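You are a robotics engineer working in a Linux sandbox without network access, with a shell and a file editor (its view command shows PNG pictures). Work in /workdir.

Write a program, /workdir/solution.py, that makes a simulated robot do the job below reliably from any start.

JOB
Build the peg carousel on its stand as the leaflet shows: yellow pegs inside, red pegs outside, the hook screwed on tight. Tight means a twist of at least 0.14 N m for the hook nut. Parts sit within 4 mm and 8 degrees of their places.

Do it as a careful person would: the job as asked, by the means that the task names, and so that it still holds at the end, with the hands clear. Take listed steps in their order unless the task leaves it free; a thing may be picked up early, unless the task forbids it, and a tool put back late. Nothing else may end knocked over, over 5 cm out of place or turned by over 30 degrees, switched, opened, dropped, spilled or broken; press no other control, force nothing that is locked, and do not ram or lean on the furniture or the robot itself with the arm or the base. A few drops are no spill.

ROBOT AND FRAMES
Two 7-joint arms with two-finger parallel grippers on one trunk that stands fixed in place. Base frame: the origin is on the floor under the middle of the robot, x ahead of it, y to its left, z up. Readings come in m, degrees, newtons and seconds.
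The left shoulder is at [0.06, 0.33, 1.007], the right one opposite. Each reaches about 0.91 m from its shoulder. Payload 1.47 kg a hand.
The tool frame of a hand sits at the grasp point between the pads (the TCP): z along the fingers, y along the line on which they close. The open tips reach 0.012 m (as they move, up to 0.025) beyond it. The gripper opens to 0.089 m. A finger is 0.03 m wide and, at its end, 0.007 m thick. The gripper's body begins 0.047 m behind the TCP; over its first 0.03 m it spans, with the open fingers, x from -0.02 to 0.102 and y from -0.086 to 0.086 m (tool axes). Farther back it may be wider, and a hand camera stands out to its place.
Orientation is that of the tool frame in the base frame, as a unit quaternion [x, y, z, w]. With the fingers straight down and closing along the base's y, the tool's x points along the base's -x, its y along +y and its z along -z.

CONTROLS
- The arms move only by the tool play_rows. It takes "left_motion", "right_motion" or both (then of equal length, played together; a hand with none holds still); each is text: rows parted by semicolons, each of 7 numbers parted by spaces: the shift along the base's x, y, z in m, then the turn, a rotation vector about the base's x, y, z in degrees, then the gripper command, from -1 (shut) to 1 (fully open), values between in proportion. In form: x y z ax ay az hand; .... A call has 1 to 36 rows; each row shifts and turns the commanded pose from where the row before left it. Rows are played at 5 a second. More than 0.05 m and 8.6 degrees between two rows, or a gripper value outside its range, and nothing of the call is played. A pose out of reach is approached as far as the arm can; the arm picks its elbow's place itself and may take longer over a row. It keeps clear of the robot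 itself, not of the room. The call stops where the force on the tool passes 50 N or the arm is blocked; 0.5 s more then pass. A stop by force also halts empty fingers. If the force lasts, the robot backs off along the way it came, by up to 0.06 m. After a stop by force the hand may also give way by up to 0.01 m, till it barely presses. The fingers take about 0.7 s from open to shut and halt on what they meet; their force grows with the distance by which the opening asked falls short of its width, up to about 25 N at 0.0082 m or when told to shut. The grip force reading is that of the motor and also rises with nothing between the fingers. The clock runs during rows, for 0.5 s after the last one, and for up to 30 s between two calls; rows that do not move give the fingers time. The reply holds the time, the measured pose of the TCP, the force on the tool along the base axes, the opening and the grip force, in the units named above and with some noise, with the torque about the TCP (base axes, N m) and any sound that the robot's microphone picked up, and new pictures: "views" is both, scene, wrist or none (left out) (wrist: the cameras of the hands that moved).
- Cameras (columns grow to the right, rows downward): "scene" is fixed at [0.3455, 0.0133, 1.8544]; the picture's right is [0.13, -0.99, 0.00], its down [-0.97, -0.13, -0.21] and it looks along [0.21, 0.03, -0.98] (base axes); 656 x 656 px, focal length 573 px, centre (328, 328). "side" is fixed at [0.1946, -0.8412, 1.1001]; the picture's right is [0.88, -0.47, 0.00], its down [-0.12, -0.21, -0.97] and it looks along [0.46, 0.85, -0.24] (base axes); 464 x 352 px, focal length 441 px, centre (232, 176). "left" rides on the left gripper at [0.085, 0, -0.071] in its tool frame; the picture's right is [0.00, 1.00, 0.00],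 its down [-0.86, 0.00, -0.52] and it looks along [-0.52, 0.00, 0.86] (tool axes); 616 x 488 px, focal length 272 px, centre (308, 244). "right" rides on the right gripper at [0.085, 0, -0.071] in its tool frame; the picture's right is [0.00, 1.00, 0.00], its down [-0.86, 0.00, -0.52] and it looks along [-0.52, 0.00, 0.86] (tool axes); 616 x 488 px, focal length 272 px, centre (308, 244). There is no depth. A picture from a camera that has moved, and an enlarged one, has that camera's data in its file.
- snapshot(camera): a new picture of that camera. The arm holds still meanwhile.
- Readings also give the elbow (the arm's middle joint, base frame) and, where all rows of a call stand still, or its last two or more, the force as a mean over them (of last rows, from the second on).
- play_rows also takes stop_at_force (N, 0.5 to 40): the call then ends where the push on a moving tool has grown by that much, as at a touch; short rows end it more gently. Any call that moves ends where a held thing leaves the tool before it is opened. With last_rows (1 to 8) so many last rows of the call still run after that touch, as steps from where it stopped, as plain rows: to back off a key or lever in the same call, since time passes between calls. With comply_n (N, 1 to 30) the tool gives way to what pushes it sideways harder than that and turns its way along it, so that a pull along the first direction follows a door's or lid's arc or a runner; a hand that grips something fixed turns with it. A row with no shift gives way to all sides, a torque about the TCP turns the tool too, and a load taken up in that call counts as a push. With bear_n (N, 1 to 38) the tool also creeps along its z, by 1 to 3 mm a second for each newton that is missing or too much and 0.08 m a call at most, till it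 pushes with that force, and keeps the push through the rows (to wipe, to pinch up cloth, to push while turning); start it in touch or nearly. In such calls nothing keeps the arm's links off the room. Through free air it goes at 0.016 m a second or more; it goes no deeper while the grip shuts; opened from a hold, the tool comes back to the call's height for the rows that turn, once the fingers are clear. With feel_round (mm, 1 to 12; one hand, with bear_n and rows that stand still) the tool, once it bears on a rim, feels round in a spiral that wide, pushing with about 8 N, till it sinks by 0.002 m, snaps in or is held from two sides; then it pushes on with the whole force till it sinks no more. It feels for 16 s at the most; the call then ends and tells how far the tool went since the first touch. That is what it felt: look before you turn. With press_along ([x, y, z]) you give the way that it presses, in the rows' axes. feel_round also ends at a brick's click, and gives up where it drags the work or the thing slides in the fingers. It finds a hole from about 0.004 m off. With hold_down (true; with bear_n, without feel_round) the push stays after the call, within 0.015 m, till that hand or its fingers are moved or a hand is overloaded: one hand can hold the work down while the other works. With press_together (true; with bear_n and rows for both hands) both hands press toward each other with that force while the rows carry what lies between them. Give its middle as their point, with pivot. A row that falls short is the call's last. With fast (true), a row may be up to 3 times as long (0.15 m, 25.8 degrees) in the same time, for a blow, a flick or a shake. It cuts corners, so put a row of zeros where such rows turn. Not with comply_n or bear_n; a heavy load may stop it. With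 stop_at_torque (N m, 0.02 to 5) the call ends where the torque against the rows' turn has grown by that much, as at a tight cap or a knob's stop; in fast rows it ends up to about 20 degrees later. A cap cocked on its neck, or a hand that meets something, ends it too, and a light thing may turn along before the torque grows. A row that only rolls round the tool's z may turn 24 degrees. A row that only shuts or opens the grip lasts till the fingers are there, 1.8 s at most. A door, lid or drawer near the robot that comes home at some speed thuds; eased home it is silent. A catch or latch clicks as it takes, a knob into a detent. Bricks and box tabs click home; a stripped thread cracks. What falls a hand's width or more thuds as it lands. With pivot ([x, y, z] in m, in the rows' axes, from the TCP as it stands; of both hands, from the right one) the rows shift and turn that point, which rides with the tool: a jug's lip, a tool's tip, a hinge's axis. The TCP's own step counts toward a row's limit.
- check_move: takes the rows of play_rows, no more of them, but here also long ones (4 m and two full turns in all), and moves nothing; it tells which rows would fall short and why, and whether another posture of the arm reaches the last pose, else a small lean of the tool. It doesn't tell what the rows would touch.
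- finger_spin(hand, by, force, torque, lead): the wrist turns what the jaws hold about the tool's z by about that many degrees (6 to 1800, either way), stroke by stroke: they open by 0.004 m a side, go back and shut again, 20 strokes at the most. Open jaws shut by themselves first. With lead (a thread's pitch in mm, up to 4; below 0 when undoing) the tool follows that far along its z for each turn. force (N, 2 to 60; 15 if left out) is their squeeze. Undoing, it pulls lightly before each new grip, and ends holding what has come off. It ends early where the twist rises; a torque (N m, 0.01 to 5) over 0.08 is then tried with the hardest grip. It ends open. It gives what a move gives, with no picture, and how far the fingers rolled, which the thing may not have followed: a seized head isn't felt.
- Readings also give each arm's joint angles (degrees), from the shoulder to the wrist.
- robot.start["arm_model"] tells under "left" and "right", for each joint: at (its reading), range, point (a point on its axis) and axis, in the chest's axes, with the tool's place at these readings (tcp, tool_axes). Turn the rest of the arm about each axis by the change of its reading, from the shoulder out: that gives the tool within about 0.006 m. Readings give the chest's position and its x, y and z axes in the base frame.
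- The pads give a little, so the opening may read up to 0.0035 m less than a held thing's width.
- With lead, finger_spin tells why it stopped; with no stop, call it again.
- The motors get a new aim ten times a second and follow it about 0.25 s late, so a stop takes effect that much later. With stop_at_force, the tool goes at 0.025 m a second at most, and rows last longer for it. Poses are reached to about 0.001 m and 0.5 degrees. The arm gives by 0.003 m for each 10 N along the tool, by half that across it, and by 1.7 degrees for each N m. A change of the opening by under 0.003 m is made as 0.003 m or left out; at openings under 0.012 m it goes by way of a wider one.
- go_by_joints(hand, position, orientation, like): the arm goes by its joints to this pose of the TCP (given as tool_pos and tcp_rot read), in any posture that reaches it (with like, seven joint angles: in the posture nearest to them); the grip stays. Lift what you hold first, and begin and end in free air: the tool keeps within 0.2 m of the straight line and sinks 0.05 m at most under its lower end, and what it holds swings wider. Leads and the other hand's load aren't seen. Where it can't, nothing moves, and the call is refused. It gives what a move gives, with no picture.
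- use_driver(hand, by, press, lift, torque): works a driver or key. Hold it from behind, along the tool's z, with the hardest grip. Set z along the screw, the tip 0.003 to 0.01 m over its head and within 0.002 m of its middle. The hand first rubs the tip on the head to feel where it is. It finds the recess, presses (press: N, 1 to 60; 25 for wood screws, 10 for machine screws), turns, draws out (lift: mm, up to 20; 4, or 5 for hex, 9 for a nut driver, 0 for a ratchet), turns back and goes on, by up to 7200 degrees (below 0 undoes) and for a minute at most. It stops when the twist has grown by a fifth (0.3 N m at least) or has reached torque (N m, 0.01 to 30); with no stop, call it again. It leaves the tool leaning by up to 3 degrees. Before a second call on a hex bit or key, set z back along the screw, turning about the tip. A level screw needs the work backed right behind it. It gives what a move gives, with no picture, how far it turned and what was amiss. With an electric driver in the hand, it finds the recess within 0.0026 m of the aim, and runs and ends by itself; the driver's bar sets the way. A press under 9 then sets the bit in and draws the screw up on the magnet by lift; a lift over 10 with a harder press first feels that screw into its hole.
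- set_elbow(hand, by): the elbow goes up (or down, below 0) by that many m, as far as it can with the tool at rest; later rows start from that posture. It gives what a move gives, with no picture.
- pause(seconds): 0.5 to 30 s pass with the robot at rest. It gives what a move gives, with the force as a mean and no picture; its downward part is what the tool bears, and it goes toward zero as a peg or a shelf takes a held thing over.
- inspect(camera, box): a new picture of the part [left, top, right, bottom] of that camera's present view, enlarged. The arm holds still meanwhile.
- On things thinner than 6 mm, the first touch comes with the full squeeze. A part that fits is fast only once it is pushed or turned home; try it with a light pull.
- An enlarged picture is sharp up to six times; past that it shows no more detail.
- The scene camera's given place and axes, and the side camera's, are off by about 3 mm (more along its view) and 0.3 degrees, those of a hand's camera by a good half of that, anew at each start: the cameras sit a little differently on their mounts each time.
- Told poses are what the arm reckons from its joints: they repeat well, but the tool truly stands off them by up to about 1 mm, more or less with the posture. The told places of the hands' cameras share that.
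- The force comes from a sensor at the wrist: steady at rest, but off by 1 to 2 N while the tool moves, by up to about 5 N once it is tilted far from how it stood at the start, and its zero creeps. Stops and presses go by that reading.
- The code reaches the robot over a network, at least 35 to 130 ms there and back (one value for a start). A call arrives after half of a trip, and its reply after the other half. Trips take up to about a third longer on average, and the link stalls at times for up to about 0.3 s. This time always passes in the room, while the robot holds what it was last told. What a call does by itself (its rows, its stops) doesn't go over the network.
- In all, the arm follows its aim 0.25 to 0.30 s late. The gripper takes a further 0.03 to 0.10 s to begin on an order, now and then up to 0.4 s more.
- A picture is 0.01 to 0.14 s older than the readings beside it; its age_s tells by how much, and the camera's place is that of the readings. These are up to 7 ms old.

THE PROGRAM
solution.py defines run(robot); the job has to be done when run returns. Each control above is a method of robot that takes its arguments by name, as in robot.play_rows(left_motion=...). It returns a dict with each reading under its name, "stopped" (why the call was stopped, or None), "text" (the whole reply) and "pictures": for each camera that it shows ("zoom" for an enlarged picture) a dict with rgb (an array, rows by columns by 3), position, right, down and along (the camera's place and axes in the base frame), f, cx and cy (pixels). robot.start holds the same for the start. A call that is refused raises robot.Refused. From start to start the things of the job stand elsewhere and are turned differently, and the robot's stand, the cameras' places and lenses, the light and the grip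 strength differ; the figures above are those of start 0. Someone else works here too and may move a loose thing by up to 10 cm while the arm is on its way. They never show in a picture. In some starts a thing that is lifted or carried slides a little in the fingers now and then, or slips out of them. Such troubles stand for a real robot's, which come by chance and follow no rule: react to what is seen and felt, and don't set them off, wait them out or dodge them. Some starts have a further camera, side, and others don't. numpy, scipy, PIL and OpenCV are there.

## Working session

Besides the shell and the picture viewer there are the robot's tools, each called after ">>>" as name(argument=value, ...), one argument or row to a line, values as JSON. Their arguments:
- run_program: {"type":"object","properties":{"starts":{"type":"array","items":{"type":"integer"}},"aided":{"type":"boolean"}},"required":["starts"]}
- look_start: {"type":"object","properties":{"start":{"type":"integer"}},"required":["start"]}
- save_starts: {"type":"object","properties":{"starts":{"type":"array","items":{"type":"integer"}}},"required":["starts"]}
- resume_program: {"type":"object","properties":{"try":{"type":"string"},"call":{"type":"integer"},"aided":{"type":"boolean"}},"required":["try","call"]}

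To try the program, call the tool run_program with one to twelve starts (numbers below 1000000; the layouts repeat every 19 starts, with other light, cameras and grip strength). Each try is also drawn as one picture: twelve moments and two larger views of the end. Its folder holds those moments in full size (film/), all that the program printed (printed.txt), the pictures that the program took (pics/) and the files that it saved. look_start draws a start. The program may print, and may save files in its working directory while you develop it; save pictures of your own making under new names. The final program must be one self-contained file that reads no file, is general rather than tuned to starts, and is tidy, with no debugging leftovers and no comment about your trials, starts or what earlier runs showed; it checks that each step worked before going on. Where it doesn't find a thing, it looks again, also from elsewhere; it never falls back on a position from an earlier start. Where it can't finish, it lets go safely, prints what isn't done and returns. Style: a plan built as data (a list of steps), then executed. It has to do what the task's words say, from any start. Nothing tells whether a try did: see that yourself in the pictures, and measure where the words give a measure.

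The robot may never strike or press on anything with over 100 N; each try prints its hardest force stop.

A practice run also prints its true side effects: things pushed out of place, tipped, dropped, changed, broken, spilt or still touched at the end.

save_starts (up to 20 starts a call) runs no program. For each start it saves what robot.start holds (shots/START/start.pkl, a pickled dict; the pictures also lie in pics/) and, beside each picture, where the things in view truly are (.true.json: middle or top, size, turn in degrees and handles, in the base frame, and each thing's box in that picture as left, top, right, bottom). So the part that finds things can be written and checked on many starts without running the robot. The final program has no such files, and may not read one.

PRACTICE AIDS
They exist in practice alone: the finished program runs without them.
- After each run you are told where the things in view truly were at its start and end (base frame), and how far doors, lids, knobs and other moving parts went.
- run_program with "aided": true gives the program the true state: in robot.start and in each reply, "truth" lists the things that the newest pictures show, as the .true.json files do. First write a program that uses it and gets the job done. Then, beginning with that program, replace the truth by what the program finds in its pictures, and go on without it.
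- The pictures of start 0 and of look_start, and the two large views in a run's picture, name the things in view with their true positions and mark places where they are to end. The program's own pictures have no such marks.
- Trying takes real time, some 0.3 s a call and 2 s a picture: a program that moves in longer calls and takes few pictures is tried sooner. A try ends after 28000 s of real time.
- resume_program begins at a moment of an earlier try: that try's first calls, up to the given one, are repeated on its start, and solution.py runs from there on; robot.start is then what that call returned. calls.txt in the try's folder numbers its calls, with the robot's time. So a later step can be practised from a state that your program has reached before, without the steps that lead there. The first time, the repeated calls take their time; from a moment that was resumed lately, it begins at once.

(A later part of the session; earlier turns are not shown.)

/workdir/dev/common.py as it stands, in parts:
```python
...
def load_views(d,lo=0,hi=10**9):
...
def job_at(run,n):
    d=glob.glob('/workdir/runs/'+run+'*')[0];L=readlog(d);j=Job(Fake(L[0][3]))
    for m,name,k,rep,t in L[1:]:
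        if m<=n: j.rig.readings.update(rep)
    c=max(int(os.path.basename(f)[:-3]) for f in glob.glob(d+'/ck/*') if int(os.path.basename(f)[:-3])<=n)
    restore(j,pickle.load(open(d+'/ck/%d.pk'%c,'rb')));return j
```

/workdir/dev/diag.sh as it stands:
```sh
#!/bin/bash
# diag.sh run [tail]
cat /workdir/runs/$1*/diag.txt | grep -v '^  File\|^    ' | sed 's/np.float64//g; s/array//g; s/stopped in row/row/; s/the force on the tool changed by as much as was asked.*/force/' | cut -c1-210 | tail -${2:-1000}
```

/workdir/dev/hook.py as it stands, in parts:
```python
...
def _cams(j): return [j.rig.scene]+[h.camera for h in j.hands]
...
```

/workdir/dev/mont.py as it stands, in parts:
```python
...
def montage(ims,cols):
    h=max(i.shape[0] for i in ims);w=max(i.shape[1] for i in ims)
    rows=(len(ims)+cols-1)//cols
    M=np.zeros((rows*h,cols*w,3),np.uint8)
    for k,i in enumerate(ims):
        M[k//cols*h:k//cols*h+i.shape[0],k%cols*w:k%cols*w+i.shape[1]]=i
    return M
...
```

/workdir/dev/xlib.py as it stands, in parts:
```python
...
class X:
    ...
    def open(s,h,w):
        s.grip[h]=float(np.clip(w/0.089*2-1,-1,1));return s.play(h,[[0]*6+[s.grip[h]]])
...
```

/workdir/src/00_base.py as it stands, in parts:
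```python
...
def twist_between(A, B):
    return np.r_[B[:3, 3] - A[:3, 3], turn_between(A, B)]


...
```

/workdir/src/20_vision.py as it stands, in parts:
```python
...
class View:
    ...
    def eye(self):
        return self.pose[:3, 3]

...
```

View /workdir/runs/034_start3/film.png

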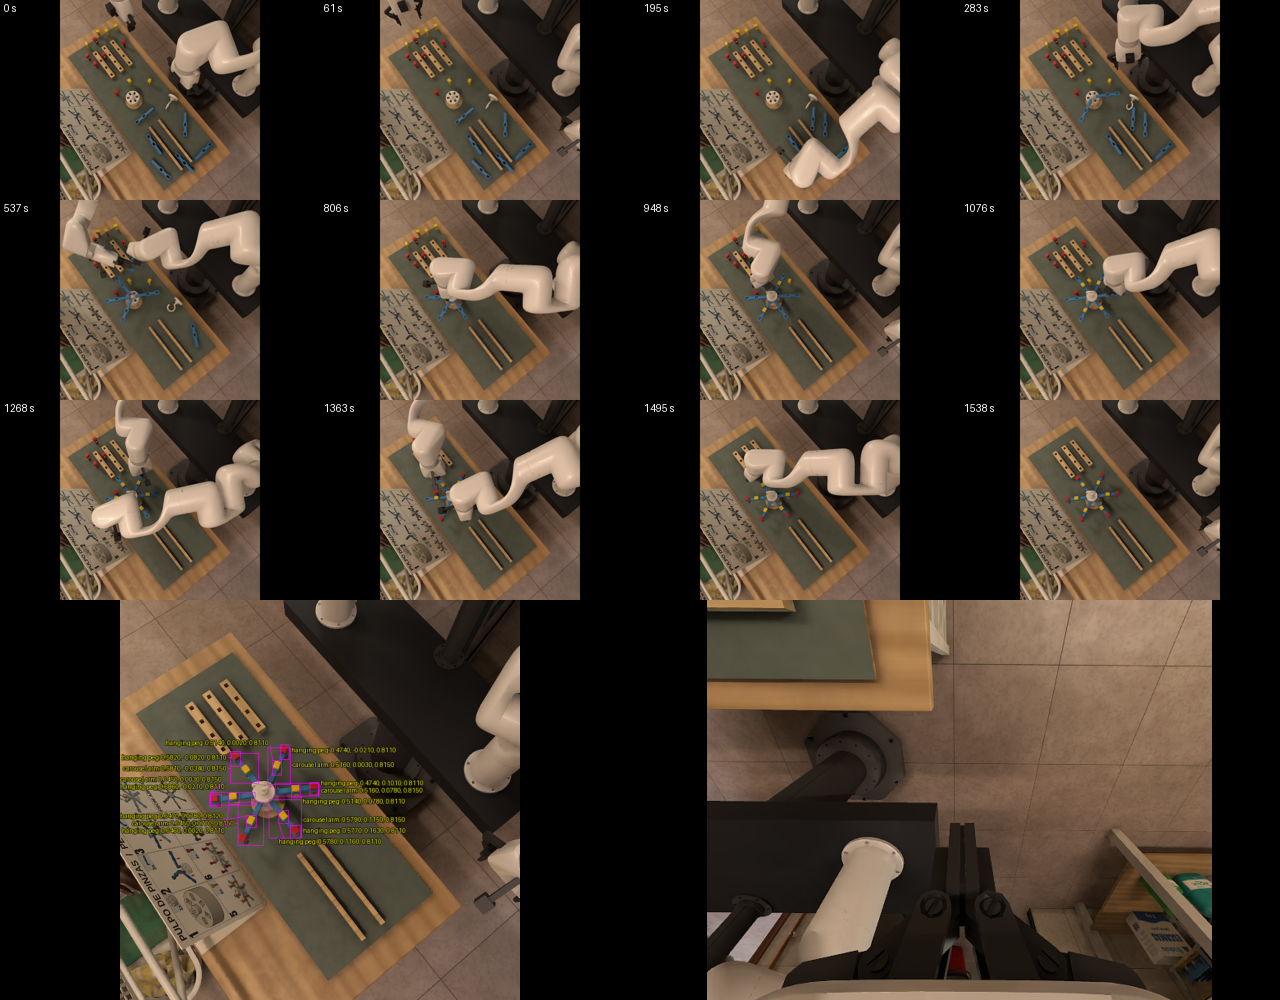

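```bash
cd /workdir && dev/diag.sh 034_start4 | grep -v "CK\|TRUE\|twist\|press " | grep -B9 -A1 "SETBACK" | cut -c1-175; echo; dev/diag.sh 034_start3 | grep -v "CK\|TRUE" | grep -B5 -A8 "short of the yellow" | cut -c1-175
```

```text
(no output)
```

```bash
cd /workdir && dev/diag.sh 034_start5 | grep -v "CK\|TRUE\|level\|bench\| far " | sed -n '1,150p' | cut -c1-165
```

```text
[27 43]    look around [0.66  0.313 0.749]
[42 57]    look around [ 0.662 -0.227  0.749]
[58 76]    look around [ 0.75  -0.3    0.777]
[73 116]    look around [ 0.782 -0.25   0.782]
[88 127]    look around [0.571 0.143 0.749]
[104 175]    look around [ 0.571 -0.057  0.749]
[121 197]    look around [0.751 0.143 0.749]
[138 247]    look around [ 0.751 -0.057  0.749]
[155 264] survey arm[74, 75, 84, 87, 91, 94] yellow peg[] red peg[62, 83] hook[40]
[155 264] park arm [0.703 0.125 0.768]
[159 305]    refit arm 0.95 255 [-0.5 -0.   0.7 -0.1 -0.1 -0. ]
[162 309]    seized 12.5 [ 0.6 -0.5  0. ] 28.1
[165 313]    in hand 0.68 [ 0.5 -0.4 -1.2 -0.6  0.2  0.2]
[167 318]    lowered, left -0.8 [-0.5  0.5  1.8] [-0.01  0.1  -0.01]
[170 321]    refit arm 0.97 229 [-0.1  0.1  0.5 -0.3  0.4  0.1]
[170 321] park hook [ 0.577 -0.009  0.781]
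[173 330]    refit hook 0.59 128 [ 0.2 -0.8  3.1  0.9 -0.4  0.1]
[176 334]    seized 8.0 [-0.3  0.1 -0.5] 28.1
[179 339]    in hand 0.79 [ 1.4  0.4  1.4  0.  -0.   0. ]
[181 342]    stop: row 3 (right hand): force
[181 342]    lowered, left 28.6 [ 0.4 -0.9 -8.6] [ 0.   -0.03 -0.01]
[183 345]    sound: ['heard: thud']
[184 345]    refit hook 0.00 114 [ 0.   0.1 -0.1  0.2 -0.1 -0. ]
[184 345] plan ('arm', ([0.626, 0.495, 0.76 ]), ([-131.,    6.,   -1.]), 'l [12, 0, 6] ax1 f1 p0 op10 lean6 c0.4', '->', 30, 'l [12, 0, 6] ax1 f1 p0 op12 lean0 c1.5'
[187 352]    refit arm 0.93 283 [0.8 0.7 0.4 0.3 0.  0. ]
[190 356]    seized 12.0 [ 0.5 -0.5  0.1] 28.1
[193 365]    in hand 0.83 [-2.6  0.8 -0.1 -0.4 -0.3 -0.1]
[193 365]    host [0.96] 175 [-0.7 -1.   0.2  0.   0.  -0.1]
[194 366]    lined up 0.96 [-0.7 -1.   0.2  0.   0.  -0.1] left [ 0.2 -0.  27.   0.3 -0.2 -0.3]
[195 370]    lowered, left 0.3 [-0.4  0.5  1.6] [-0.04  0.07  0.  ]
[198 373]    check arm [0.96] 247 beside 1.1 proud -1.4 askew 1.6
[199 373] plan ('arm', ([0.555, 0.154, 0.77 ]), ([107.,  11.,  -0.]), 'l [12, 0, 6] ax1 f1 p0 op14 lean11 c0.6', '->', -90, 'l [12, 0, 6] ax1 f1 p0 op12 lean0 c1.4',
[201 377]    refit arm 0.98 285 [ 0.3 -0.3 -0.3  0.  -0.3  0.1]
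[204 382]    seized 12.5 [ 0.5 -0.3  0. ] 28.0
[207 390]    in hand 0.52 [-0.1  0.7  0.9 -0.4 -1.3 -0. ]
[207 390]    host [0.96] 142 [-1.1 -1.1  0.3  0.   0.  -0. ]
[208 391]    lined up 0.96 [ 1.5 -0.4  0.3 -0.   0.  -0. ] left [ 0.1  0.3 27.5  0.1  0.1 -0.1]
[209 394]    stop: row 8 (left hand): force
[209 394]    lowered, left 19.7 [-0.6  0.2  0.8] [0.06 0.06 0.  ]
[212 402]    in hand 0.88 [ 3.2 -0.1 -0.8 -0.4  2.8 -0.7]
[215 410]    in hand 0.85 [-0.9  0.2  0.2 -0.  -1.1  0.7]
[215 410]    host [0.96] 144 [-1.1 -1.   0.4  0.   0.  -0. ]
[216 412]    lined up 0.96 [ 1.4 -0.4  0.4 -0.   0.  -0. ] left [-0.5  0.5 27.3 -0.1  0.2  0.1]
[217 415]    stop: row 14 (left hand): force
[217 415]    lowered, left 0.4 [ 0.3 -0.1  0.5] [ 0.    0.08 -0.01]
[220 418]    check arm [0.89] 267 beside 1.1 proud 3.1 askew 2.8
[222 425]    press 5.0 [(([-0. , -0.2,  5.2]), (0.0))] 0.2
[223 426]    press -1.0 [(([ 0.5, -0.2,  1.7]), (4.3))] 4.5
[224 430]    pressed to 1.7
[225 430] plan ('arm', ([0.781, 0.438, 0.768]), ([176.,  -2.,  -0.]), 'l [12, 0, 6] ax1 f1 p15 op14 lean13 c0.1', '->', 150, 'l [12, 0, 6] ax1 f1 p15 op12 lean15 c1.
[227 435]    refit arm 0.97 273 [ 1.6  0.9  0.3  0.2 -0.4 -0.1]
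[230 439]    seized 12.0 [ 0.9 -0.5 -0.2] 28.0
[233 445]    in hand 0.83 [-0.9 -0.9 -0.6  0.2 -0.1  0.1]
[233 445]    host [0.96] 134 [-1.3 -0.8  0.4 -0.  -0.   0. ]
[234 446]    lined up 0.96 [-0.1  1.5  0.4  0.   0.   0. ] left [-0.3 -0.3 27.5  0.2  0.1  0. ]
[235 449]    lowered, left 0.4 [-1.   0.5  3.7] [0.04 0.01 0.02]
[238 453]    check arm [0.91] 273 beside 1.0 proud 0.6 askew 2.2
[239 453] plan ('arm', ([0.624, 0.354, 0.771]), ([ 0.,  0., -0.]), 'l [54, 0, 6] ax1 f-1 p15 op14 lean15 c1.3', '->', -30, 'l [54, 0, 6] ax1 f-1 p15 op14 lean15 c3.5
[241 456]    refit arm 0.96 252 [ 0.1 -0.3  0.5  0.2 -0.2 -0. ]
[244 461]    seized 19.2 [ 0.3 -1.1  1.1] 27.8
[247 466]    in hand 0.82 [-0.1 -0.9 -0.8 -0.  -0.  -0.2]
[247 466]    host [0.82] 28 [-1.1 -0.4  0.5  0.   0.   0.3]
[249 468]    host [0.79] 62 [-1.  -0.5  0.4  0.   0.   0.2]
[251 470]    lined up 0.79 [-0.1 -1.   0.3  0.   0.   0.2] left [-0.7  0.  26.9 -0.1  0.1 -0.2]
[252 473]    stop: row 10 (left hand): force
[252 473]    lowered, left 13.3 [ 0.4 -0.1  0.7] [-0.01  0.07 -0.01]
[253 475]    lowered, left 4.6 [ 1.6 -1.   5.3] [0.15 0.26 0.01]
[256 479]    check arm [0.24, 0.28, 0.17] 248 beside 0.1 proud -1.7 askew 1.6
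[258 484]    check arm [0.04, 0.02, 0.04] 200 beside 0.2 proud 6.7 askew 0.3
[260 491]    check arm [0.04, 0.06, 0.03] 242 beside 0.3 proud -0.5 askew 1.4
[264 502]    check arm [0.04, 0.05, 0.01] 246 beside 0.3 proud -0.3 askew 1.1
[271 506]    look around [ 0.541 -0.357  0.749]
[287 524]    look around [0.745 0.005 0.749]
[303 540]    look around [0.66  0.313 0.749]
[318 570]    look around [ 0.662 -0.227  0.749]
[334 588]    look around [ 0.771 -0.211  0.781]
[349 624]    look around [0.571 0.143 0.749]
[365 666]    look around [ 0.571 -0.057  0.749]
[382 688]    look around [0.751 0.143 0.749]
[399 738]    look around [ 0.751 -0.057  0.749]
[416 755] survey arm[74, 75, 87] yellow peg[62, 62, 66] red peg[70] hook[]
[416 755] park arm [0.709 0.028 0.831]
[420 796]    refit arm 0.97 289 [ 0.1 -0.7  0.1  0.2 -0.2  0. ]
[423 800]    seized 12.0 [ 0.  -1.8 -0.3] 28.1
[426 807]    in hand 0.88 [-1.3 -0.8 -0.   0.1  0.3  0.2]
[428 811]    lowered, left -1.0 [ 0.5  0.3 -0.3] [0.11 0.11 0.  ]
[431 814]    refit arm 0.21 277 [ 1.3  0.2 -0.5  0.1  3.8 -0.3]
[431 814] plan ('arm', ([0.567, 0.276, 0.78 ]), ([ 128.,   10., -176.]), 'l [12, 0, 6] ax1 f-1 p150 op14 lean20 c0.3', '->', -150, 'r [54, 0, 6] ax1 f1 p0 op14 lean0
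[433 819]    refit arm 0.94 189 [-0.3 -0.2 -0.5 -2.1 -0.3  0.2]
[436 823]    seized 12.0 [ 0.3 -0.9 -0.3] 28.6
[437 825]   pass
[439 830]    in hand 0.50 [ 1.  -0.4  1.  -0.   0.  -0. ]
[441 835]    refit arm 0.87 270 [ 1.9  0.2 -0.6  0.7  0.1 -0.5]
[444 839]    seized 18.9 [-1.1  1.3  1. ] 27.8
[450 851]    in hand 0.80 [-0.1  0.2  2.3 -0.2 -0.3 -0.2]
[450 851]    host [0.09, 0.1, 0.09, 0.09, 0.09] 130 [ 0.2 -0.3 -0.  -0.   0.   2.5]
[452 853]    host [0.04, 0.0, 0.02, 0.02, 0.06] 46 [ 0.  0.  0.  0.  0. -5.]
[454 855]    host [0.05, 0.04, 0.06, 0.21, 0.12] 80 [-1.2 -0.8 -0.2 -0.  -0.   7.8]
[456 857]    host [0.02, 0.2, 0.05, 0.18, 0.07] 51 [ 0.1 -1.3  0.3  0.   0.   4.5]
[456 857] put away
[458 860]    in hand 0.84 [ 0.1  0.6  0.1 -0.5 -0.4  0. ]
[460 864]    lowered, left -2.4 [0. 0. 0.] [-0.02 -0.05 -0.02]
[463 867]    refit arm 0.40 291 [ 0.2  2.2 -0.5  2.5 -1.6 -2.1]
[471 874]    look around [0.54  0.442 0.749]
[487 891]    look around [0.54  0.202 0.749]
[502 909]    look around [0.66  0.313 0.749]
[517 939]    look around [ 0.662 -0.227  0.749]
[533 959]    look around [ 0.722 -0.072  0.782]
[548 989]    look around [ 0.488 -0.346  0.757]
[564 1009]    look around [0.571 0.143 0.749]
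[580 1058]    look around [ 0.571 -0.057  0.749]
[596 1078]    look around [0.751 0.143 0.749]
[613 1129]    look around [ 0.751 -0.057  0.749]
[629 1144] survey arm[74, 90, 92] yellow peg[62, 62, 66, 72] red peg[46, 63, 64, 70, 87, 93] hook[]
[629 1144] plan ('arm', ([0.523, 0.51 , 0.759]), ([-76.,   6.,  -0.]), 'l [12, 0, 6] ax1 f-1 p15 op14 lean9 c1.0', '->', -30, 'l [12, 0, 6] ax1 f-1 p15 op9 lean15 c3
[633 1184]    refit arm 0.94 252 [ 0.3 -0.3  0.4 -0.4 -0.4  0. ]
[636 1189]    seized 12.5 [ 1.1 -0.6 -0.2] 27.8
[639 1195]    in hand 0.93 [ 0.9 -0.7 -0.7 -0.7 -0.4 -0.1]
[639 1195]    host [0.5] 17 [-0.1 -0.   0.1  0.   0.  -0. ]
[641 1196]    host [0.87] 105 [-0.2 -0.8  0.5  0.  -0.   1.8]
[642 1198]    lined up 0.87 [0.5 0.1 0.4 0.  0.  1.8] left [ 0.3  0.2 27.2  0.2  0.5 -0.2]
[643 1202]    stop: row 14 (left hand): force
[643 1202]    lowered, left 1.5 [ 0.6 -0.3  1.2] [0.14 0.18 0.03]
[646 1206]    check arm [0.94] 250 beside 1.2 proud 1.1 askew 2.3
[647 1206] plan ('arm', ([0.593, 0.202, 0.76 ]), ([177.,  -0., 180.]), 'r [100, 0, 6] ax1 f-1 p195 op11 lean15 c2.0', '->', 92, 'l [12, 0, 6] ax1 f1 p15 op12 lean15 
[650 1220]    refit arm 0.91 228 [ 2.8 -3.4  0.3  0.7 -0.   0.1]
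[653 1224]    seized 19.2 [-0.7  0.   1. ] 28.1
[654 1226]   pass
[656 1231]    in hand 0.76 [ 2.1  1.6  3.7 -0.5 -2.2  0.3]
[659 1237]    refit arm 0.82 281 [-0.3  2.9 -0.9 -0.1 -1.2 -0.3]
[662 1241]    seized 12.0 [-1.3 -1.1  0.2] 28.1
[668 1259]    in hand 0.87 [-2.5 -0.3  2.3 -0.1 -1.4 -0.1]
[668 1259]    host [0.9] 111 [-0.3 -0.9  0.3 -0.  -0.  -0.3]
[669 1261]    lined up 0.90 [-1.  -0.3  0.3 -0.   0.  -0.3] left [ 0.2  0.4 26.5 -0.2 -0.4 -0.2]
[670 1264]    lowered, left 1.1 [0.1 0.3 0.4] [0.09 0.08 0.01]
[673 1268]    check arm [0.98] 272 beside 0.9 proud -0.0 askew 2.0
[674 1268] plan ('arm', ([0.624, 0.266, 0.783]), ([   0.,    0., -179.]), 'l [100, 0, 6] ax1 f1 p180 op14 lean1 c0.9', '->', -148, 'r [12, 0, 6] ax1 f1 p30 op10 lean
[676 1274]    refit arm 0.88 299 [-0.3  0.3 -1.1 -0.6 -0.   0.1]
[679 1278]    seized 19.2 [ 0.4 -1.5 -0.5] 28.2
[680 1280]   pass
[682 1285]    in hand 0.88 [-1.9 -0.1 -1.9  0.  -0.4 -0.2]
[684 1289]    refit arm 0.84 262 [ 2.1  2.   0.5 -0.3 -0.7 -0.5]
[687 1293]    seized 12.0 [2.6 1.2 0.3] 27.7
[692 1306]    in hand 0.91 [-0.6  0.3 -0.2 -0.1  0.1 -0. ]
[692 1306]    host [0.12, 0.1, 0.09, 0.12, 0.08] 91 [-0.3  0.   0.  -0.   0.   5. ]
[694 1308]    host [0.09, 0.08, 0.08, 0.1, 0.08] 89 [-0.3 -0.  -0.   0.   0.   4.8]
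[696 1310]    host [0.11, 0.14, 0.13, 0.13, 0.2] 107 [-0.5 -0.1 -0.   0.   0.  -5.4]
[698 1311]    host [0.15, 0.11, 0.11, 0.14, 0.1] 94 [-0.3 -1.3  0.3 -0.   0.   1.4]
[698 1311] put away
[700 1314]    in hand 0.89 [ 0.1  0.4  0.7 -0.1 -0.7 -0. ]
```

```bash
cd /workdir && cat > dev/diag.sh <<'E'
#!/bin/bash
# diag.sh run [tail]
cat /workdir/runs/$1/diag.txt | grep -v '^  File\|^    \|\] CK \|\] bench\|\] level$\| far ' | sed 's/np.float64//g; s/array//g; s/stopped in row/row/; s/the force on the tool changed by as much as was asked.*/force/' | cut -c1-170 | tail -${2:-3000}
E
dev/diag.sh 034_start4 | grep -v "TRUE\|twist\|press " | grep -B7 "SETBACK"; echo; dev/diag.sh 034_start3 | grep -v "TRUE" | grep -B4 -A6 "short of the yellow"; cat dev/mont.py dev/pick.py
```

```text
[216 383]    refit arm 0.85 265 [0.  0.4 0.1 0.4 0.1 0. ]
[219 387]    seized 19.1 [-0.1 -0.4  0. ] 27.7
[222 394]    in hand 0.91 [-2.1  0.7  0.8 -0.1 -0.2  0.1]
[222 394]    host [0.81] 22 [-0.9 -0.4  0.1 -0.   0.   0. ]
[223 396]    host [0.0] 0 [0. 0. 0. 0. 0. 0.]
[224 397]    host [0.0] 0 [0. 0. 0. 0. 0. 0.]
[225 399]    host [0.0] 0 [0. 0. 0. 0. 0. 0.]
[225 399] SETBACK in line_up : the hub is not where it was
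--
[539 1012]    seized 16.0 [-0.2  0.2  0.2] 27.3
[542 1018]    in hand 0.93 [-0.8 -0.3  0.3 -0.2 -0.3 -0.1]
[542 1018]    host [0.06, 0.27, 0.01, 0.04, 0.01] 242 [-0.6  1.4  0.1 -0.1 -0.2  0.8]
[544 1020]    host [0.24, 0.43, 0.04, 0.13, 0.05] 225 [-0.6  2.   1.2 -0.9 -0.2  1. ]
[546 1021]    host [0.42, 0.22, 0.1, 0.06, 0.11] 226 [-1.   0.7  1.4 -0.3 -0.6  0.4]
[548 1023]    host [0.15, 0.37, 0.06, 0.14, 0.03] 242 [-0.   1.7  0.9 -0.7 -0.1  1. ]
[550 1025]    host [0.35, 0.13, 0.07, 0.06, 0.05] 249 [-0.   0.6  0.4 -0.  -0.2  0.3]
[550 1025] SETBACK in line_up : the arm is not where it was
--
[605 1113]    lowered, left 19.9 [-0.1 -0.2  0.2] [-0.09  0.02 -0.04]
[606 1113]    unlike [11.3 21.2 27.6 31.9 33.6] 4950
[610 1116]    host [0.55, 0.14, 0.06, 0.08, 0.03] 217 [-1.1  1.1  0.8 -0.6 -0.3  0.1]
[610 1116]    check yellow peg [0.82] 85 beside 0.9 proud 19.1 askew 0.3
[616 1134]    pressed to -0.7
[617 1134] plan ('yellow peg', ([ 0.593, -0.336,  0.8  ]), ([ 10.,  -1., -28.]), 'r [0, 0, 6] ax1 f-1 p345 op14 lean31 c0.8', '->', 146, 'r [0, 0, 6] ax1 f-1 p345 op14 le
[620 1142]    refit yellow peg 0.18 128 [-0.1 -0.6 -0.3  0.  -0.1  0.1]
[620 1142] SETBACK in close_in : the yellow peg is not where it was
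--
[816 1489]    seized 16.0 [-0.4  0.4  0.8] 28.2
[819 1495]    in hand 0.95 [-0.6 -0.6  0.1 -0.2 -0.4 -0.3]
[819 1495]    host [0.47, 0.14, 0.0, 0.01, 0.0] 169 [-0.9  0.7  1.2 -0.4 -0.4 -0.2]
[821 1496]    host [0.26, 0.1, 0.02, 0.1, 0.02] 174 [-1.   1.6  1.2 -0.2 -0.3 -0.8]
[823 1498]    host [0.32, 0.21, 0.13, 0.05, 0.06] 172 [-1.7  0.   0.9 -0.5 -0.5  0. ]
[825 1500]    host [0.32, 0.17, 0.01, 0.1, 0.0] 186 [-2.2  1.   1.   0.2 -0.4  0. ]
[827 1502]    host [0.48, 0.11, 0.12, 0.08, 0.02] 183 [-2.4  0.3  1.   0.  -0.5 -0.4]
[827 1502] SETBACK in line_up : the arm is not where it was
--
[846 1536] plan ('red peg', ([0.54 , 0.179, 0.8  ]), ([87.,  0.,  0.]), 'r [0, 0, 6] ax1 f-1 p15 op14 lean15 c0.3', '->', -94, 'r [0, 0, 6] ax1 f-1 p15 op14 lean13 c0.3',
[849 1548]    refit red peg 0.94 79 [-0.9 -0.   0.2 -0.1 -0.1 -0.1]
[852 1552]    seized 16.0 [-0.4  0.6  0.8] 27.4
[855 1561]    in hand 0.94 [-0.3 -0.5 -0.5  0.5 -0.1 -0. ]
[855 1561]    host [0.47, 0.2, 0.01, 0.14, 0.03] 137 [-0.6  1.4  0.5 -0.2 -0.2 -0.2]
[857 1562]    host [0.19, 0.15, 0.03, 0.05, 0.07] 150 [-1.4  0.6  0.8 -0.1 -0.3 -0. ]
[859 1564]    host [0.44, 0.08, 0.04, 0.02, 0.06] 153 [-1.6  0.3  0.8 -0.2 -0.4  0.6]
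[859 1564] SETBACK in line_up : the arm is not where it was

[566 1013]    press -3.0 [(([ 0.8,  0.6, -0.8]), (6.8)), (([ 0.3, -0.3, -0.7]), (1.7))] 6.5
[567 1017]    pressed to -0.8
[568 1017] plan ('yellow peg', ([0.457, 0.018, 0.799]), ([-141.,    0.,    0.]), 'r [0, 0, 6] ax1 f1 p345 op7 lean15 c1.1', '->', 147, 'r [0, 0, 6] ax1 f1 p345 op14 lean1
[571 1028]    refit yellow peg 0.94 122 [-0.4  3.3 -0.4  0.2 -0.1 -1.3]
[574 1032] SETBACK in close_in : the fingers were stopped short of the yellow peg
[577 1043]    star [0.61, 0.45, 0.65, 0.62, 0.64, 0.6, 0.63, 0.64, 0.65] 724 [ 1.3 -1.1 -1.1 -1.9 -0.3  1.9]
[586 1051]    look around [0.459 0.016 0.749]
[601 1064] survey arm[] yellow peg[64, 89] red peg[79, 84, 85, 91, 93, 95] hook[]
[601 1064] tighten
[603 1070]    star [0.64, 0.63, 0.6, 0.54, 0.64, 0.6, 0.58, 0.63, 0.44] 717 [ 1.4 -0.8 -1.  -2.3 -0.3 -0.1]
[606 1084]    press 5.0 [(([0.6, 0.2, 4.9]), (0.5)), (([-0.1,  0.3,  0.4]), (0.9))] 0.4
import sys,cv2,numpy as np
def montage(ims,cols):
    h=max(i.shape[0] for i in ims);w=max(i.shape[1] for i in ims)
    rows=(len(ims)+cols-1)//cols
    M=np.zeros((rows*h,cols*w,3),np.uint8)
    for k,i in enumerate(ims):
        M[k//cols*h:k//cols*h+i.shape[0],k%cols*w:k%cols*w+i.shape[1]]=i
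    return M
if __name__=='__main__':
    out=sys.argv[1];cols=int(sys.argv[2]);sc=float(sys.argv[3])
    ims=[]
    for f in sys.argv[4:]:
        i=cv2.imread(f);i=cv2.resize(i,None,fx=sc,fy=sc,interpolation=cv2.INTER_CUBIC if sc>1 else cv2.INTER_AREA)
        cv2.putText(i,f[-28:],(3,12),0,0.4,(0,255,255),1)
        ims.append(i)
    cv2.imwrite(out,montage(ims,cols))
import sys,glob,cv2
sys.path.insert(0,'/workdir/dev')
from mont import montage
d=glob.glob('/workdir/runs/'+sys.argv[1]+'*')[0]
F=[f for n in sys.argv[2:] for f in sorted(glob.glob(d+'/fits/%04d_*'%int(n)))][:12]
cv2.imwrite('/workdir/dev/m1.png',montage([cv2.imread(f) for f in F],3));print([f.split('/')[-1] for f in F])
```

```bash
cd /workdir && cat src/20_vision.py
```

```text
# ---------------------------------------------------------------- pictures

def ramp(value, low, high):
    return np.clip((value - low) / (high - low), 0, 1)


COLOURS = {
    "blue": lambda warm, cool, level: ramp(cool - warm, 0.2, 0.38),
    "red": lambda warm, cool, level: ramp(warm + 0.8 * cool, 0.18, 0.42),
    "yellow": lambda warm, cool, level: ramp(-cool - 1.3 * abs(warm), 0.12, 0.34) * ramp(level, -1.3, -0.9),
    "mat": lambda warm, cool, level: ramp(np.hypot(warm, cool), 0.17, 0.1),
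    "white": lambda warm, cool, level: (ramp(warm + cool + 0.1 * np.maximum(level, 0), 0.04, 0.1) * ramp(level, -0.9, -0.6)
                                        * ramp(abs(warm - cool), 0.31, 0.21) * ramp(warm + cool, 0.3, 0.22)),
    "bench": lambda warm, cool, level: np.maximum(ramp(np.hypot(warm, cool) + np.maximum(warm + cool, 0), 0.14, 0.1),
                                                  ramp(warm - cool, 0.33, 0.39) * ramp(abs(warm + 0.8 * cool), 0.25, 0.15)),
    "glare": lambda warm, cool, level: ramp(level, 0.3, 0.5) * ramp(warm - cool, 0.3, 0.2),
    "light": lambda warm, cool, level: ramp(level + cool - np.percentile(level + cool, 97), -1.0, 0.0),
    "black": lambda warm, cool, level: ramp(level, -0.3, -0.65),
}


def sample(image, pixels):
    """The image's values at pixel places given as a grid (..., ..., 2)."""
    places = (pixels - 0.5).astype(np.float32)
    return cv2.remap(image, places, None, cv2.INTER_LINEAR, borderMode=cv2.BORDER_REPLICATE).astype(np.float32)


@dataclass(eq=False)
class Mount:
    """How a camera truly sits relative to its told pose, how far a view may still be off, and the offset's prior."""
    offset: np.ndarray
    doubt: float
    prior: np.ndarray = None
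    grey: np.ndarray = field(default_factory=lambda: np.float32([100, 96, 77]))


class View:
    """One picture with its camera; blockers are the robot's own bodies as (shape, pose)."""

    def __init__(self, picture, mount, blockers=()):
        self.mount, self.blockers = mount, blockers
        axes = np.column_stack([picture["right"], picture["down"], picture["along"]])
        self.told = pose(Rotation.from_matrix(axes).as_matrix(), picture["position"])
        self.f, self.centre = picture["f"], np.array([picture["cx"], picture["cy"]])
        self.rgb = cv2.GaussianBlur(picture["rgb"].astype(np.uint8), (0, 0), 0.7)
        self.size = np.array(self.rgb.shape[1::-1])
        self.maps = {}

    @property
    def pose(self):
        return self.told @ self.mount.offset

    @property
    def eye(self):
        return self.pose[:3, 3]

    def project(self, points):
        local = within(self.pose, points)
        depth = np.maximum(local[..., 2], 1e-3)
        return self.centre + self.f * local[..., :2] / depth[..., None], depth

    def rays(self, pixels):
        flat = (pixels - self.centre) / self.f
        return np.concatenate([flat, np.ones_like(flat[..., :1])], -1) @ self.pose[:3, :3].T

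    def at_height(self, pixels, z):
        rays = self.rays(pixels)
        return self.eye + rays * (z - self.eye[2]) / np.minimum(rays[..., 2:], -1e-6)

    def covers(self, middle, radius):
        """Whether a ball may reach into the picture."""
        pixel, depth = self.project(middle)
        return depth > 0.03 and (abs(pixel - self.size / 2) < self.size / 2 + radius * self.f / depth).all()

    def shows(self, points, others=(), border=3):
        """Which points lie in the picture, hidden neither by the robot nor by the other bodies."""
        pixels, depth = self.project(points)
        seen = (depth > 0.03) & (pixels > border).all(1) & (pixels < self.size - border).all(1)
        if seen.any():
            eye, sights = self.eye, points[seen] - self.eye
            ray = sights.mean(0)
            spread = np.sqrt(dot(sights - ray, sights - ray).max())
            for shape, T in (*self.blockers, *others):
                middle = T[:3, :3] @ shape.middle + T[:3, 3] - eye
                aside = middle - ray * min(max(middle @ ray / (ray @ ray), 0), 1)
                if aside @ aside < (shape.radius + spread) ** 2:
                    seen[seen] = shape.first_hit(within(T, eye), within(T, points[seen])) > 0.997
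        return seen

    def paint(self, mask, body, value, margin):
        """Fills the body's outline, widened by a margin in metres, into a mask."""
        shape, T = body
        for hull in shape.hulls:
            pixels, depth = self.project(carry(T, hull.points[hull.vertices]))
            if depth.min() > 0.03:
                outline = cv2.convexHull(pixels.astype(np.int32))
                cv2.fillConvexPoly(mask, outline, value)
                cv2.polylines(mask, [outline], True, value, 1 + int(2 * margin * self.f / depth.min()))

    def colour(self, name):
        """A map from 0 to 255 of how much each pixel has the named colour, judged against the mat's."""
        if name not in self.maps:
            red, green, blue = np.moveaxis(np.log(self.rgb / self.mount.grey + 0.075), -1, 0)
            self.maps[name] = (255 * COLOURS[name](red - green, blue - green, green)).astype(np.uint8)
        return self.maps[name]

    def balance(self, points):
        """Takes the mat's colour, as this view has it at these points, for the camera's grey."""
        seen = self.shows(points)
        if seen.sum() > 20:
            self.mount.grey, self.maps = np.median(sample(self.rgb, self.project(points[seen])[0][None])[0], axis=0), {}


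# ---------------------------------------------------------------- fitting a shape to pictures

@dataclass
class Sighting:
    """A thing's pose as one view has it: information matrix and the share of its outline that matches."""
    view: View
    pose: np.ndarray
    information: np.ndarray = field(default_factory=lambda: np.zeros((6, 6)))
    matched: int = 0
    expected: int = 0


def visible_edges(shape, T, view, others, stride):
    """The edge samples in sight: their points, outward picture normals and which are on the outline."""
    point, along, one, two = (a[::stride] for a in shape.edges)
    eye = within(T, view.eye)
    sight = eye - point
    sight /= np.linalg.norm(sight, axis=1, keepdims=True)
    facing = np.array([(one * sight).sum(1), (two * sight).sum(1)])
    rim = facing.prod(0) < 0
    keep = (rim | (facing.min(0) > 0.2) & ((one * two).sum(1) < 0.5)) & (abs((along * sight).sum(1)) < 0.97)
    point, along, one, two, sight, rim = (a[keep] for a in (point, along, one, two, sight, rim))
    out = np.cross(along, sight)
    out *= np.sign((out * (two + one * rim[:, None])).sum(1, keepdims=True) + 1e-9)
    out /= np.linalg.norm(out, axis=1, keepdims=True)
    beside = shape.first_hit(eye, point + 0.1 * MM * (one + two))
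    outline = np.isinf(shape.first_hit(eye, point + 1.0 * MM * out)) & np.isinf(beside) & rim
    world = carry(T, point)
    keep = beside > 0.999
    keep[keep] = view.shows(world[keep], others)
    pixels = view.project(world[keep])[0]
    tangent = view.project(carry(T, point + MM * along)[keep])[0] - pixels
    normal = tangent[:, ::-1] * (1, -1) / np.linalg.norm(tangent, axis=1, keepdims=True)
    normal *= np.sign(((view.project(carry(T, point + MM * out)[keep])[0] - pixels) * normal).sum(1, keepdims=True))
    return world[keep], normal, outline[keep]


def nearest_peak(strength, offsets, width, least):
    """Per row, the offset of the peak that is strongest once weighted toward zero; NaN for none."""
    middle = strength[:, 1:-1]
    peaks = (middle >= strength[:, :-2]) & (middle > strength[:, 2:]) & (middle > least)
    worth = np.where(peaks, middle * np.exp(-0.5 * (offsets[1:-1] / width) ** 2), -1)
    rows, best = np.arange(len(strength)), worth.argmax(1) + 1
    before, top, after = (strength[rows, best + k] for k in (-1, 0, 1))
    between = 0.5 * (before - after) / np.minimum(before - 2 * top + after, -1e-9)
    return np.where(peaks.any(1), offsets[best] + between * (offsets[1] - offsets[0]), np.nan)


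def edge_offsets(view, colour, pixels, normal, reach):
    """Pixels from each sample to the picture's edge: where a colour ends or, with no colour, any edge."""
    offsets = np.linspace(-reach, reach, 2 * int(np.clip(1.5 * reach, 6, 24)) + 1)
    gap = max(1.0, offsets[1] - offsets[0]) * (1.2 if colour else 0.7)
    places = pixels[:, None] + offsets[:, None] * normal[:, None]
    image = view.colour(colour) if colour else view.rgb
    step = sample(image, places - gap * normal[:, None]) - sample(image, places + gap * normal[:, None])
    if colour:
        return nearest_peak(step, offsets, 0.7 * reach, 64)
    return nearest_peak(np.linalg.norm(step, axis=2), offsets, 0.6 * reach, 7.0)


def measure(shape, colour, sighting, others, reach, stride=1):
    """Updates a sighting's information from the edges within reach (m); returns the pull on its pose.

    With no reach the final, fine search is made, which takes the creases too.
    """
    view, T = sighting.view, sighting.pose
    world, normal, outline = visible_edges(shape, T, view, others, stride)
    sighting.information, sighting.matched, sighting.expected = np.zeros((6, 6)), 0, 0
    if len(world) < 8:
        return np.zeros(6)
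    pixels, depth = view.project(world)
    scale = view.f / np.median(depth)
    if colour == "light":
        outline[:] = True
    span = max(3.0, (reach or 0.6 * MM) * scale)
    offset = edge_offsets(view, colour if reach else None, pixels, normal, span)
    if reach:
        offset[~outline] = np.nan
    close = abs(offset) < max(1.2, 0.35 * MM * scale)
    if not reach and colour != "light":
        close &= sample(view.colour(colour), (pixels - 0.7 * span * normal)[None])[0] > 100
    sighting.matched, sighting.expected = int((close & outline).sum()), int(outline.sum())
    found = np.isfinite(offset)
    if found.sum() < 8:
        return np.zeros(6)
    offset, world, normal, pixels, depth = (a[found] for a in (offset, world, normal, pixels, depth))
    pull = np.c_[normal * view.f, -((pixels - view.centre) * normal).sum(1)] / depth[:, None] @ view.pose[:3, :3].T
    slope = np.c_[pull, np.cross(world - T[:3, 3], pull)]
    noise = np.hypot(1.5, 0.3 * MM * scale)
    weight = stride / noise ** 2 / (1 + (offset / (0.3 * span)) ** 2) ** 2
    sighting.information = slope.T @ (slope * weight[:, None])
    return slope.T @ (weight * offset)


@dataclass(eq=False)
class Fit:
    pose: np.ndarray
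    sightings: list

    @property
    def expected(self):
        return sum(s.expected for s in self.sightings)

    @property
    def score(self):
        """The share of the outline in sight that the pictures bear out."""
        return sum(s.matched for s in self.sightings) / (self.expected + 5)

    @property
    def merit(self):
        """For choosing among fits on the same views: matched outline less a share of the unmatched."""
        return (self.score - 0.35) * self.expected


def fit(shape, colour, T, views, others=(), reaches=(4, 3, 2, 1, 0, 0, 0), prior=None, stride=1, doubt=None):
    """Refines pose T on the views; each view may be off by its mount's doubt. Reaches are in mm."""
    first, prior = T, stiffness(0.02, 30) if prior is None else prior
    middle = carry(T, shape.middle)
    sightings = [Sighting(view, T) for view in views if view.covers(middle, shape.radius)]
    others = [(other, at) for other, at in others
              if np.linalg.norm(carry(at, other.middle) - middle) < other.radius + shape.radius + 0.1]
    for reach in reaches:
        damping = stiffness(0.01, 12)
        total, pull, ties = prior + damping, prior @ twist_between(T, first), []
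        for s in sightings:
            own = measure(shape, colour, s, others, reach * MM, stride) + s.information @ twist_between(T, s.pose)
            slack = doubt or s.view.mount.doubt
            tie = stiffness(slack, 200 * slack)
            give = np.linalg.inv(s.information + tie)
            total = total + tie - tie @ give @ tie
            pull = pull + tie @ give @ own
            ties.append((give @ own, give @ tie))
        step = np.linalg.solve(total, pull)
        for s, (own, follow) in zip(sightings, ties):
            s.pose = nudged(T, own + follow @ step)
        T = nudged(T, step)
    return Fit(T, sightings)


def calibrate(fits, marks):
    """Finds the cameras' mounts, and with them the things' poses, that make all the sightings agree best.

    Marks are points whose place is known, as (view, place, place where the view has it).
    """
    mounts = list(dict.fromkeys(s.view.mount for f in fits for s in f.sightings))
    size = 6 * (len(mounts) + len(fits))
    cell = {item: slice(6 * k, 6 * k + 6) for k, item in enumerate(mounts + fits)}
    total, pull = np.eye(size), np.zeros(size)
    for mount in mounts:
        total[cell[mount], cell[mount]] += mount.prior
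        pull[cell[mount]] -= mount.prior @ twist_between(np.eye(4), mount.offset)
    for view, place, seen in marks:
        slope = -twist_map(view.pose, place)[:3] / (0.3 * MM)
        total[cell[view.mount], cell[view.mount]] += slope.T @ slope
        pull[cell[view.mount]] += slope.T @ (seen - place) / (0.3 * MM)
    for f in fits:
        for s in f.sightings:
            slope = np.zeros((6, size))
            slope[:, cell[f]], slope[:, cell[s.view.mount]] = np.eye(6), -twist_map(s.view.pose, f.pose[:3, 3])
            tie = stiffness(0.5 * MM, 0.2)
            weight = tie - tie @ np.linalg.solve(s.information + tie, tie)
            total += slope.T @ weight @ slope
            pull += slope.T @ weight @ twist_between(f.pose, s.pose)
    step = np.linalg.solve(total, pull)
    for mount in mounts:
        mount.offset = mount.offset @ nudged(np.eye(4), step[cell[mount]])
    for f in fits:
        f.pose = nudged(f.pose, step[cell[f]])


def from_above(view, colour, middle, half, cell):
    """The colour map as seen from straight above, on the level of the middle, and the place of each cell."""
    xs, ys = (np.arange(-h, h, cell) + m for h, m in zip(half, middle))
    places = np.stack(np.broadcast_arrays(xs[:, None], ys, middle[2]), -1)
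    return sample(view.colour(colour), view.project(places)[0]), places


def spot(covers, colour, view, middle, half, yaws, cell=2 * MM):
    """Searches the level of the middle for a flat pattern, given as a test of points; returns pose and likeness."""
    covers, extent = covers
    chart, places = from_above(view, colour, middle, np.add(half, extent), cell)
    chart += 50 * (np.indices(chart.shape).sum(0) % 2)  # a fine chequer keeps blank stretches from matching
    steps = [np.arange(-round(e / cell), round(e / cell) + 1) * cell for e in extent]
    grid = np.stack(np.broadcast_arrays(steps[0][:, None], steps[1], 0), -1)
    best = (-1, None)
    for yaw in yaws:
        pattern = covers(grid.reshape(-1, 3) @ turn(yaw)).reshape(grid.shape[:2]).astype(np.float32)
        likeness = cv2.matchTemplate(chart, cv2.GaussianBlur(pattern, (0, 0), 0.7), cv2.TM_CCOEFF_NORMED)
        at = np.unravel_index(likeness.argmax(), likeness.shape)
        if likeness[at] > best[0]:
            best = likeness[at], pose(turn(yaw), places[at] - grid[0, 0])
    return best[1], best[0]
```

```bash
cd /workdir && cat > dev/t5.py <<'E'
exec(open('dev/common.py').read())
j=job_at('034_start5',155)
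print([c.mount.grey for c in _cams(j)]);print([twist_between(np.eye(4),c.mount.offset)*[1e3,1e3,1e3,57,57,57] for c in _cams(j)])
for r in '1','3','4':
    k=job_at('034_start'+r,70);print(r,[c.mount.grey for c in _cams(k)]);print([(twist_between(np.eye(4),c.mount.offset)*[1e3,1e3,1e3,57,57,57]).round(1) for c in _cams(k)])
rig,V=load_views('runs/034_start5',0,58)
print([(v.n,v.cam) for v in V])
ims=[cv2.resize(v.rgb[...,::-1],(410,325)) for v in V if v.n in(4,5,7,8,10,11,14,15,17,18,25,44,45,49,50,55)]
cv2.imwrite('dev/m1.png',montage(ims,4))
E
python dev/t5.py
```

```text
[array([79., 75., 59.], dtype=float32), array([87., 83., 66.], dtype=float32), array([84., 79., 62.], dtype=float32)]
[array([ 0.9037,  1.0494,  3.3772, -0.2095,  0.1989, -0.0793]), array([ 1.0671,  0.5677, -2.5693,  0.1793,  0.0456, -0.066 ]), array([-1.7351, -2.269 , -2.194 , -0.7087,  0.3835,  0.2298])]
1 [array([107., 107.,  87.], dtype=float32), array([93. , 88. , 69.5], dtype=float32), array([89., 87., 69.], dtype=float32)]
[array([ 0.1,  1. , -3.6, -0.1,  0.2,  0. ]), array([-0.5,  0.6,  0.1,  0.1, -0.2, -0.1]), array([ 1. , -0.4,  1.3, -0.1,  0.3,  0.2])]
3 [array([83., 75., 57.], dtype=float32), array([79., 75., 59.], dtype=float32), array([88., 84., 66.], dtype=float32)]
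[array([-0.2, -0.6,  1.8,  0.1, -0. ,  0.3]), array([-1.9,  2.3,  2.4,  0.1, -0.1,  0.1]), array([-1. , -0.3,  2.7, -0.2, -0.1, -0. ])]
4 [array([81., 80., 66.], dtype=float32), array([82., 76., 60.], dtype=float32), array([98., 88., 70.], dtype=float32)]
[array([-0.3,  2.2,  1.6, -0. , -0. ,  0. ]), array([ 1. , -0.4, -6.3,  0.1,  0. , -0. ]), array([ 0.9, -1.9, -3.2, -0.1, -0. ,  0.1])]
[(3, 'scene'), (4, 'scene'), (6, 'left'), (7, 'left'), (9, 'left'), (10, 'left'), (14, 'right'), (15, 'right'), (17, 'right'), (18, 'right'), (21, 'scene'), (22, 'scene'), (23, 'scene'), (24, 'scene'), (25, 'scene'), (26, 'scene'), (28, 'left'), (29, 'left'), (30, 'left'), (31, 'left'), (33, 'left'), (34, 'left'), (35, 'left'), (36, 'left'), (38, 'left'), (39, 'left'), (40, 'left'), (41, 'left'), (44, 'right'), (45, 'right'), (46, 'right'), (47, 'right'), (49, 'right'), (50, 'right'), (51, 'right'), (52, 'right'), (54, 'right'), (55, 'right'), (56, 'right'), (57, 'right')]
```

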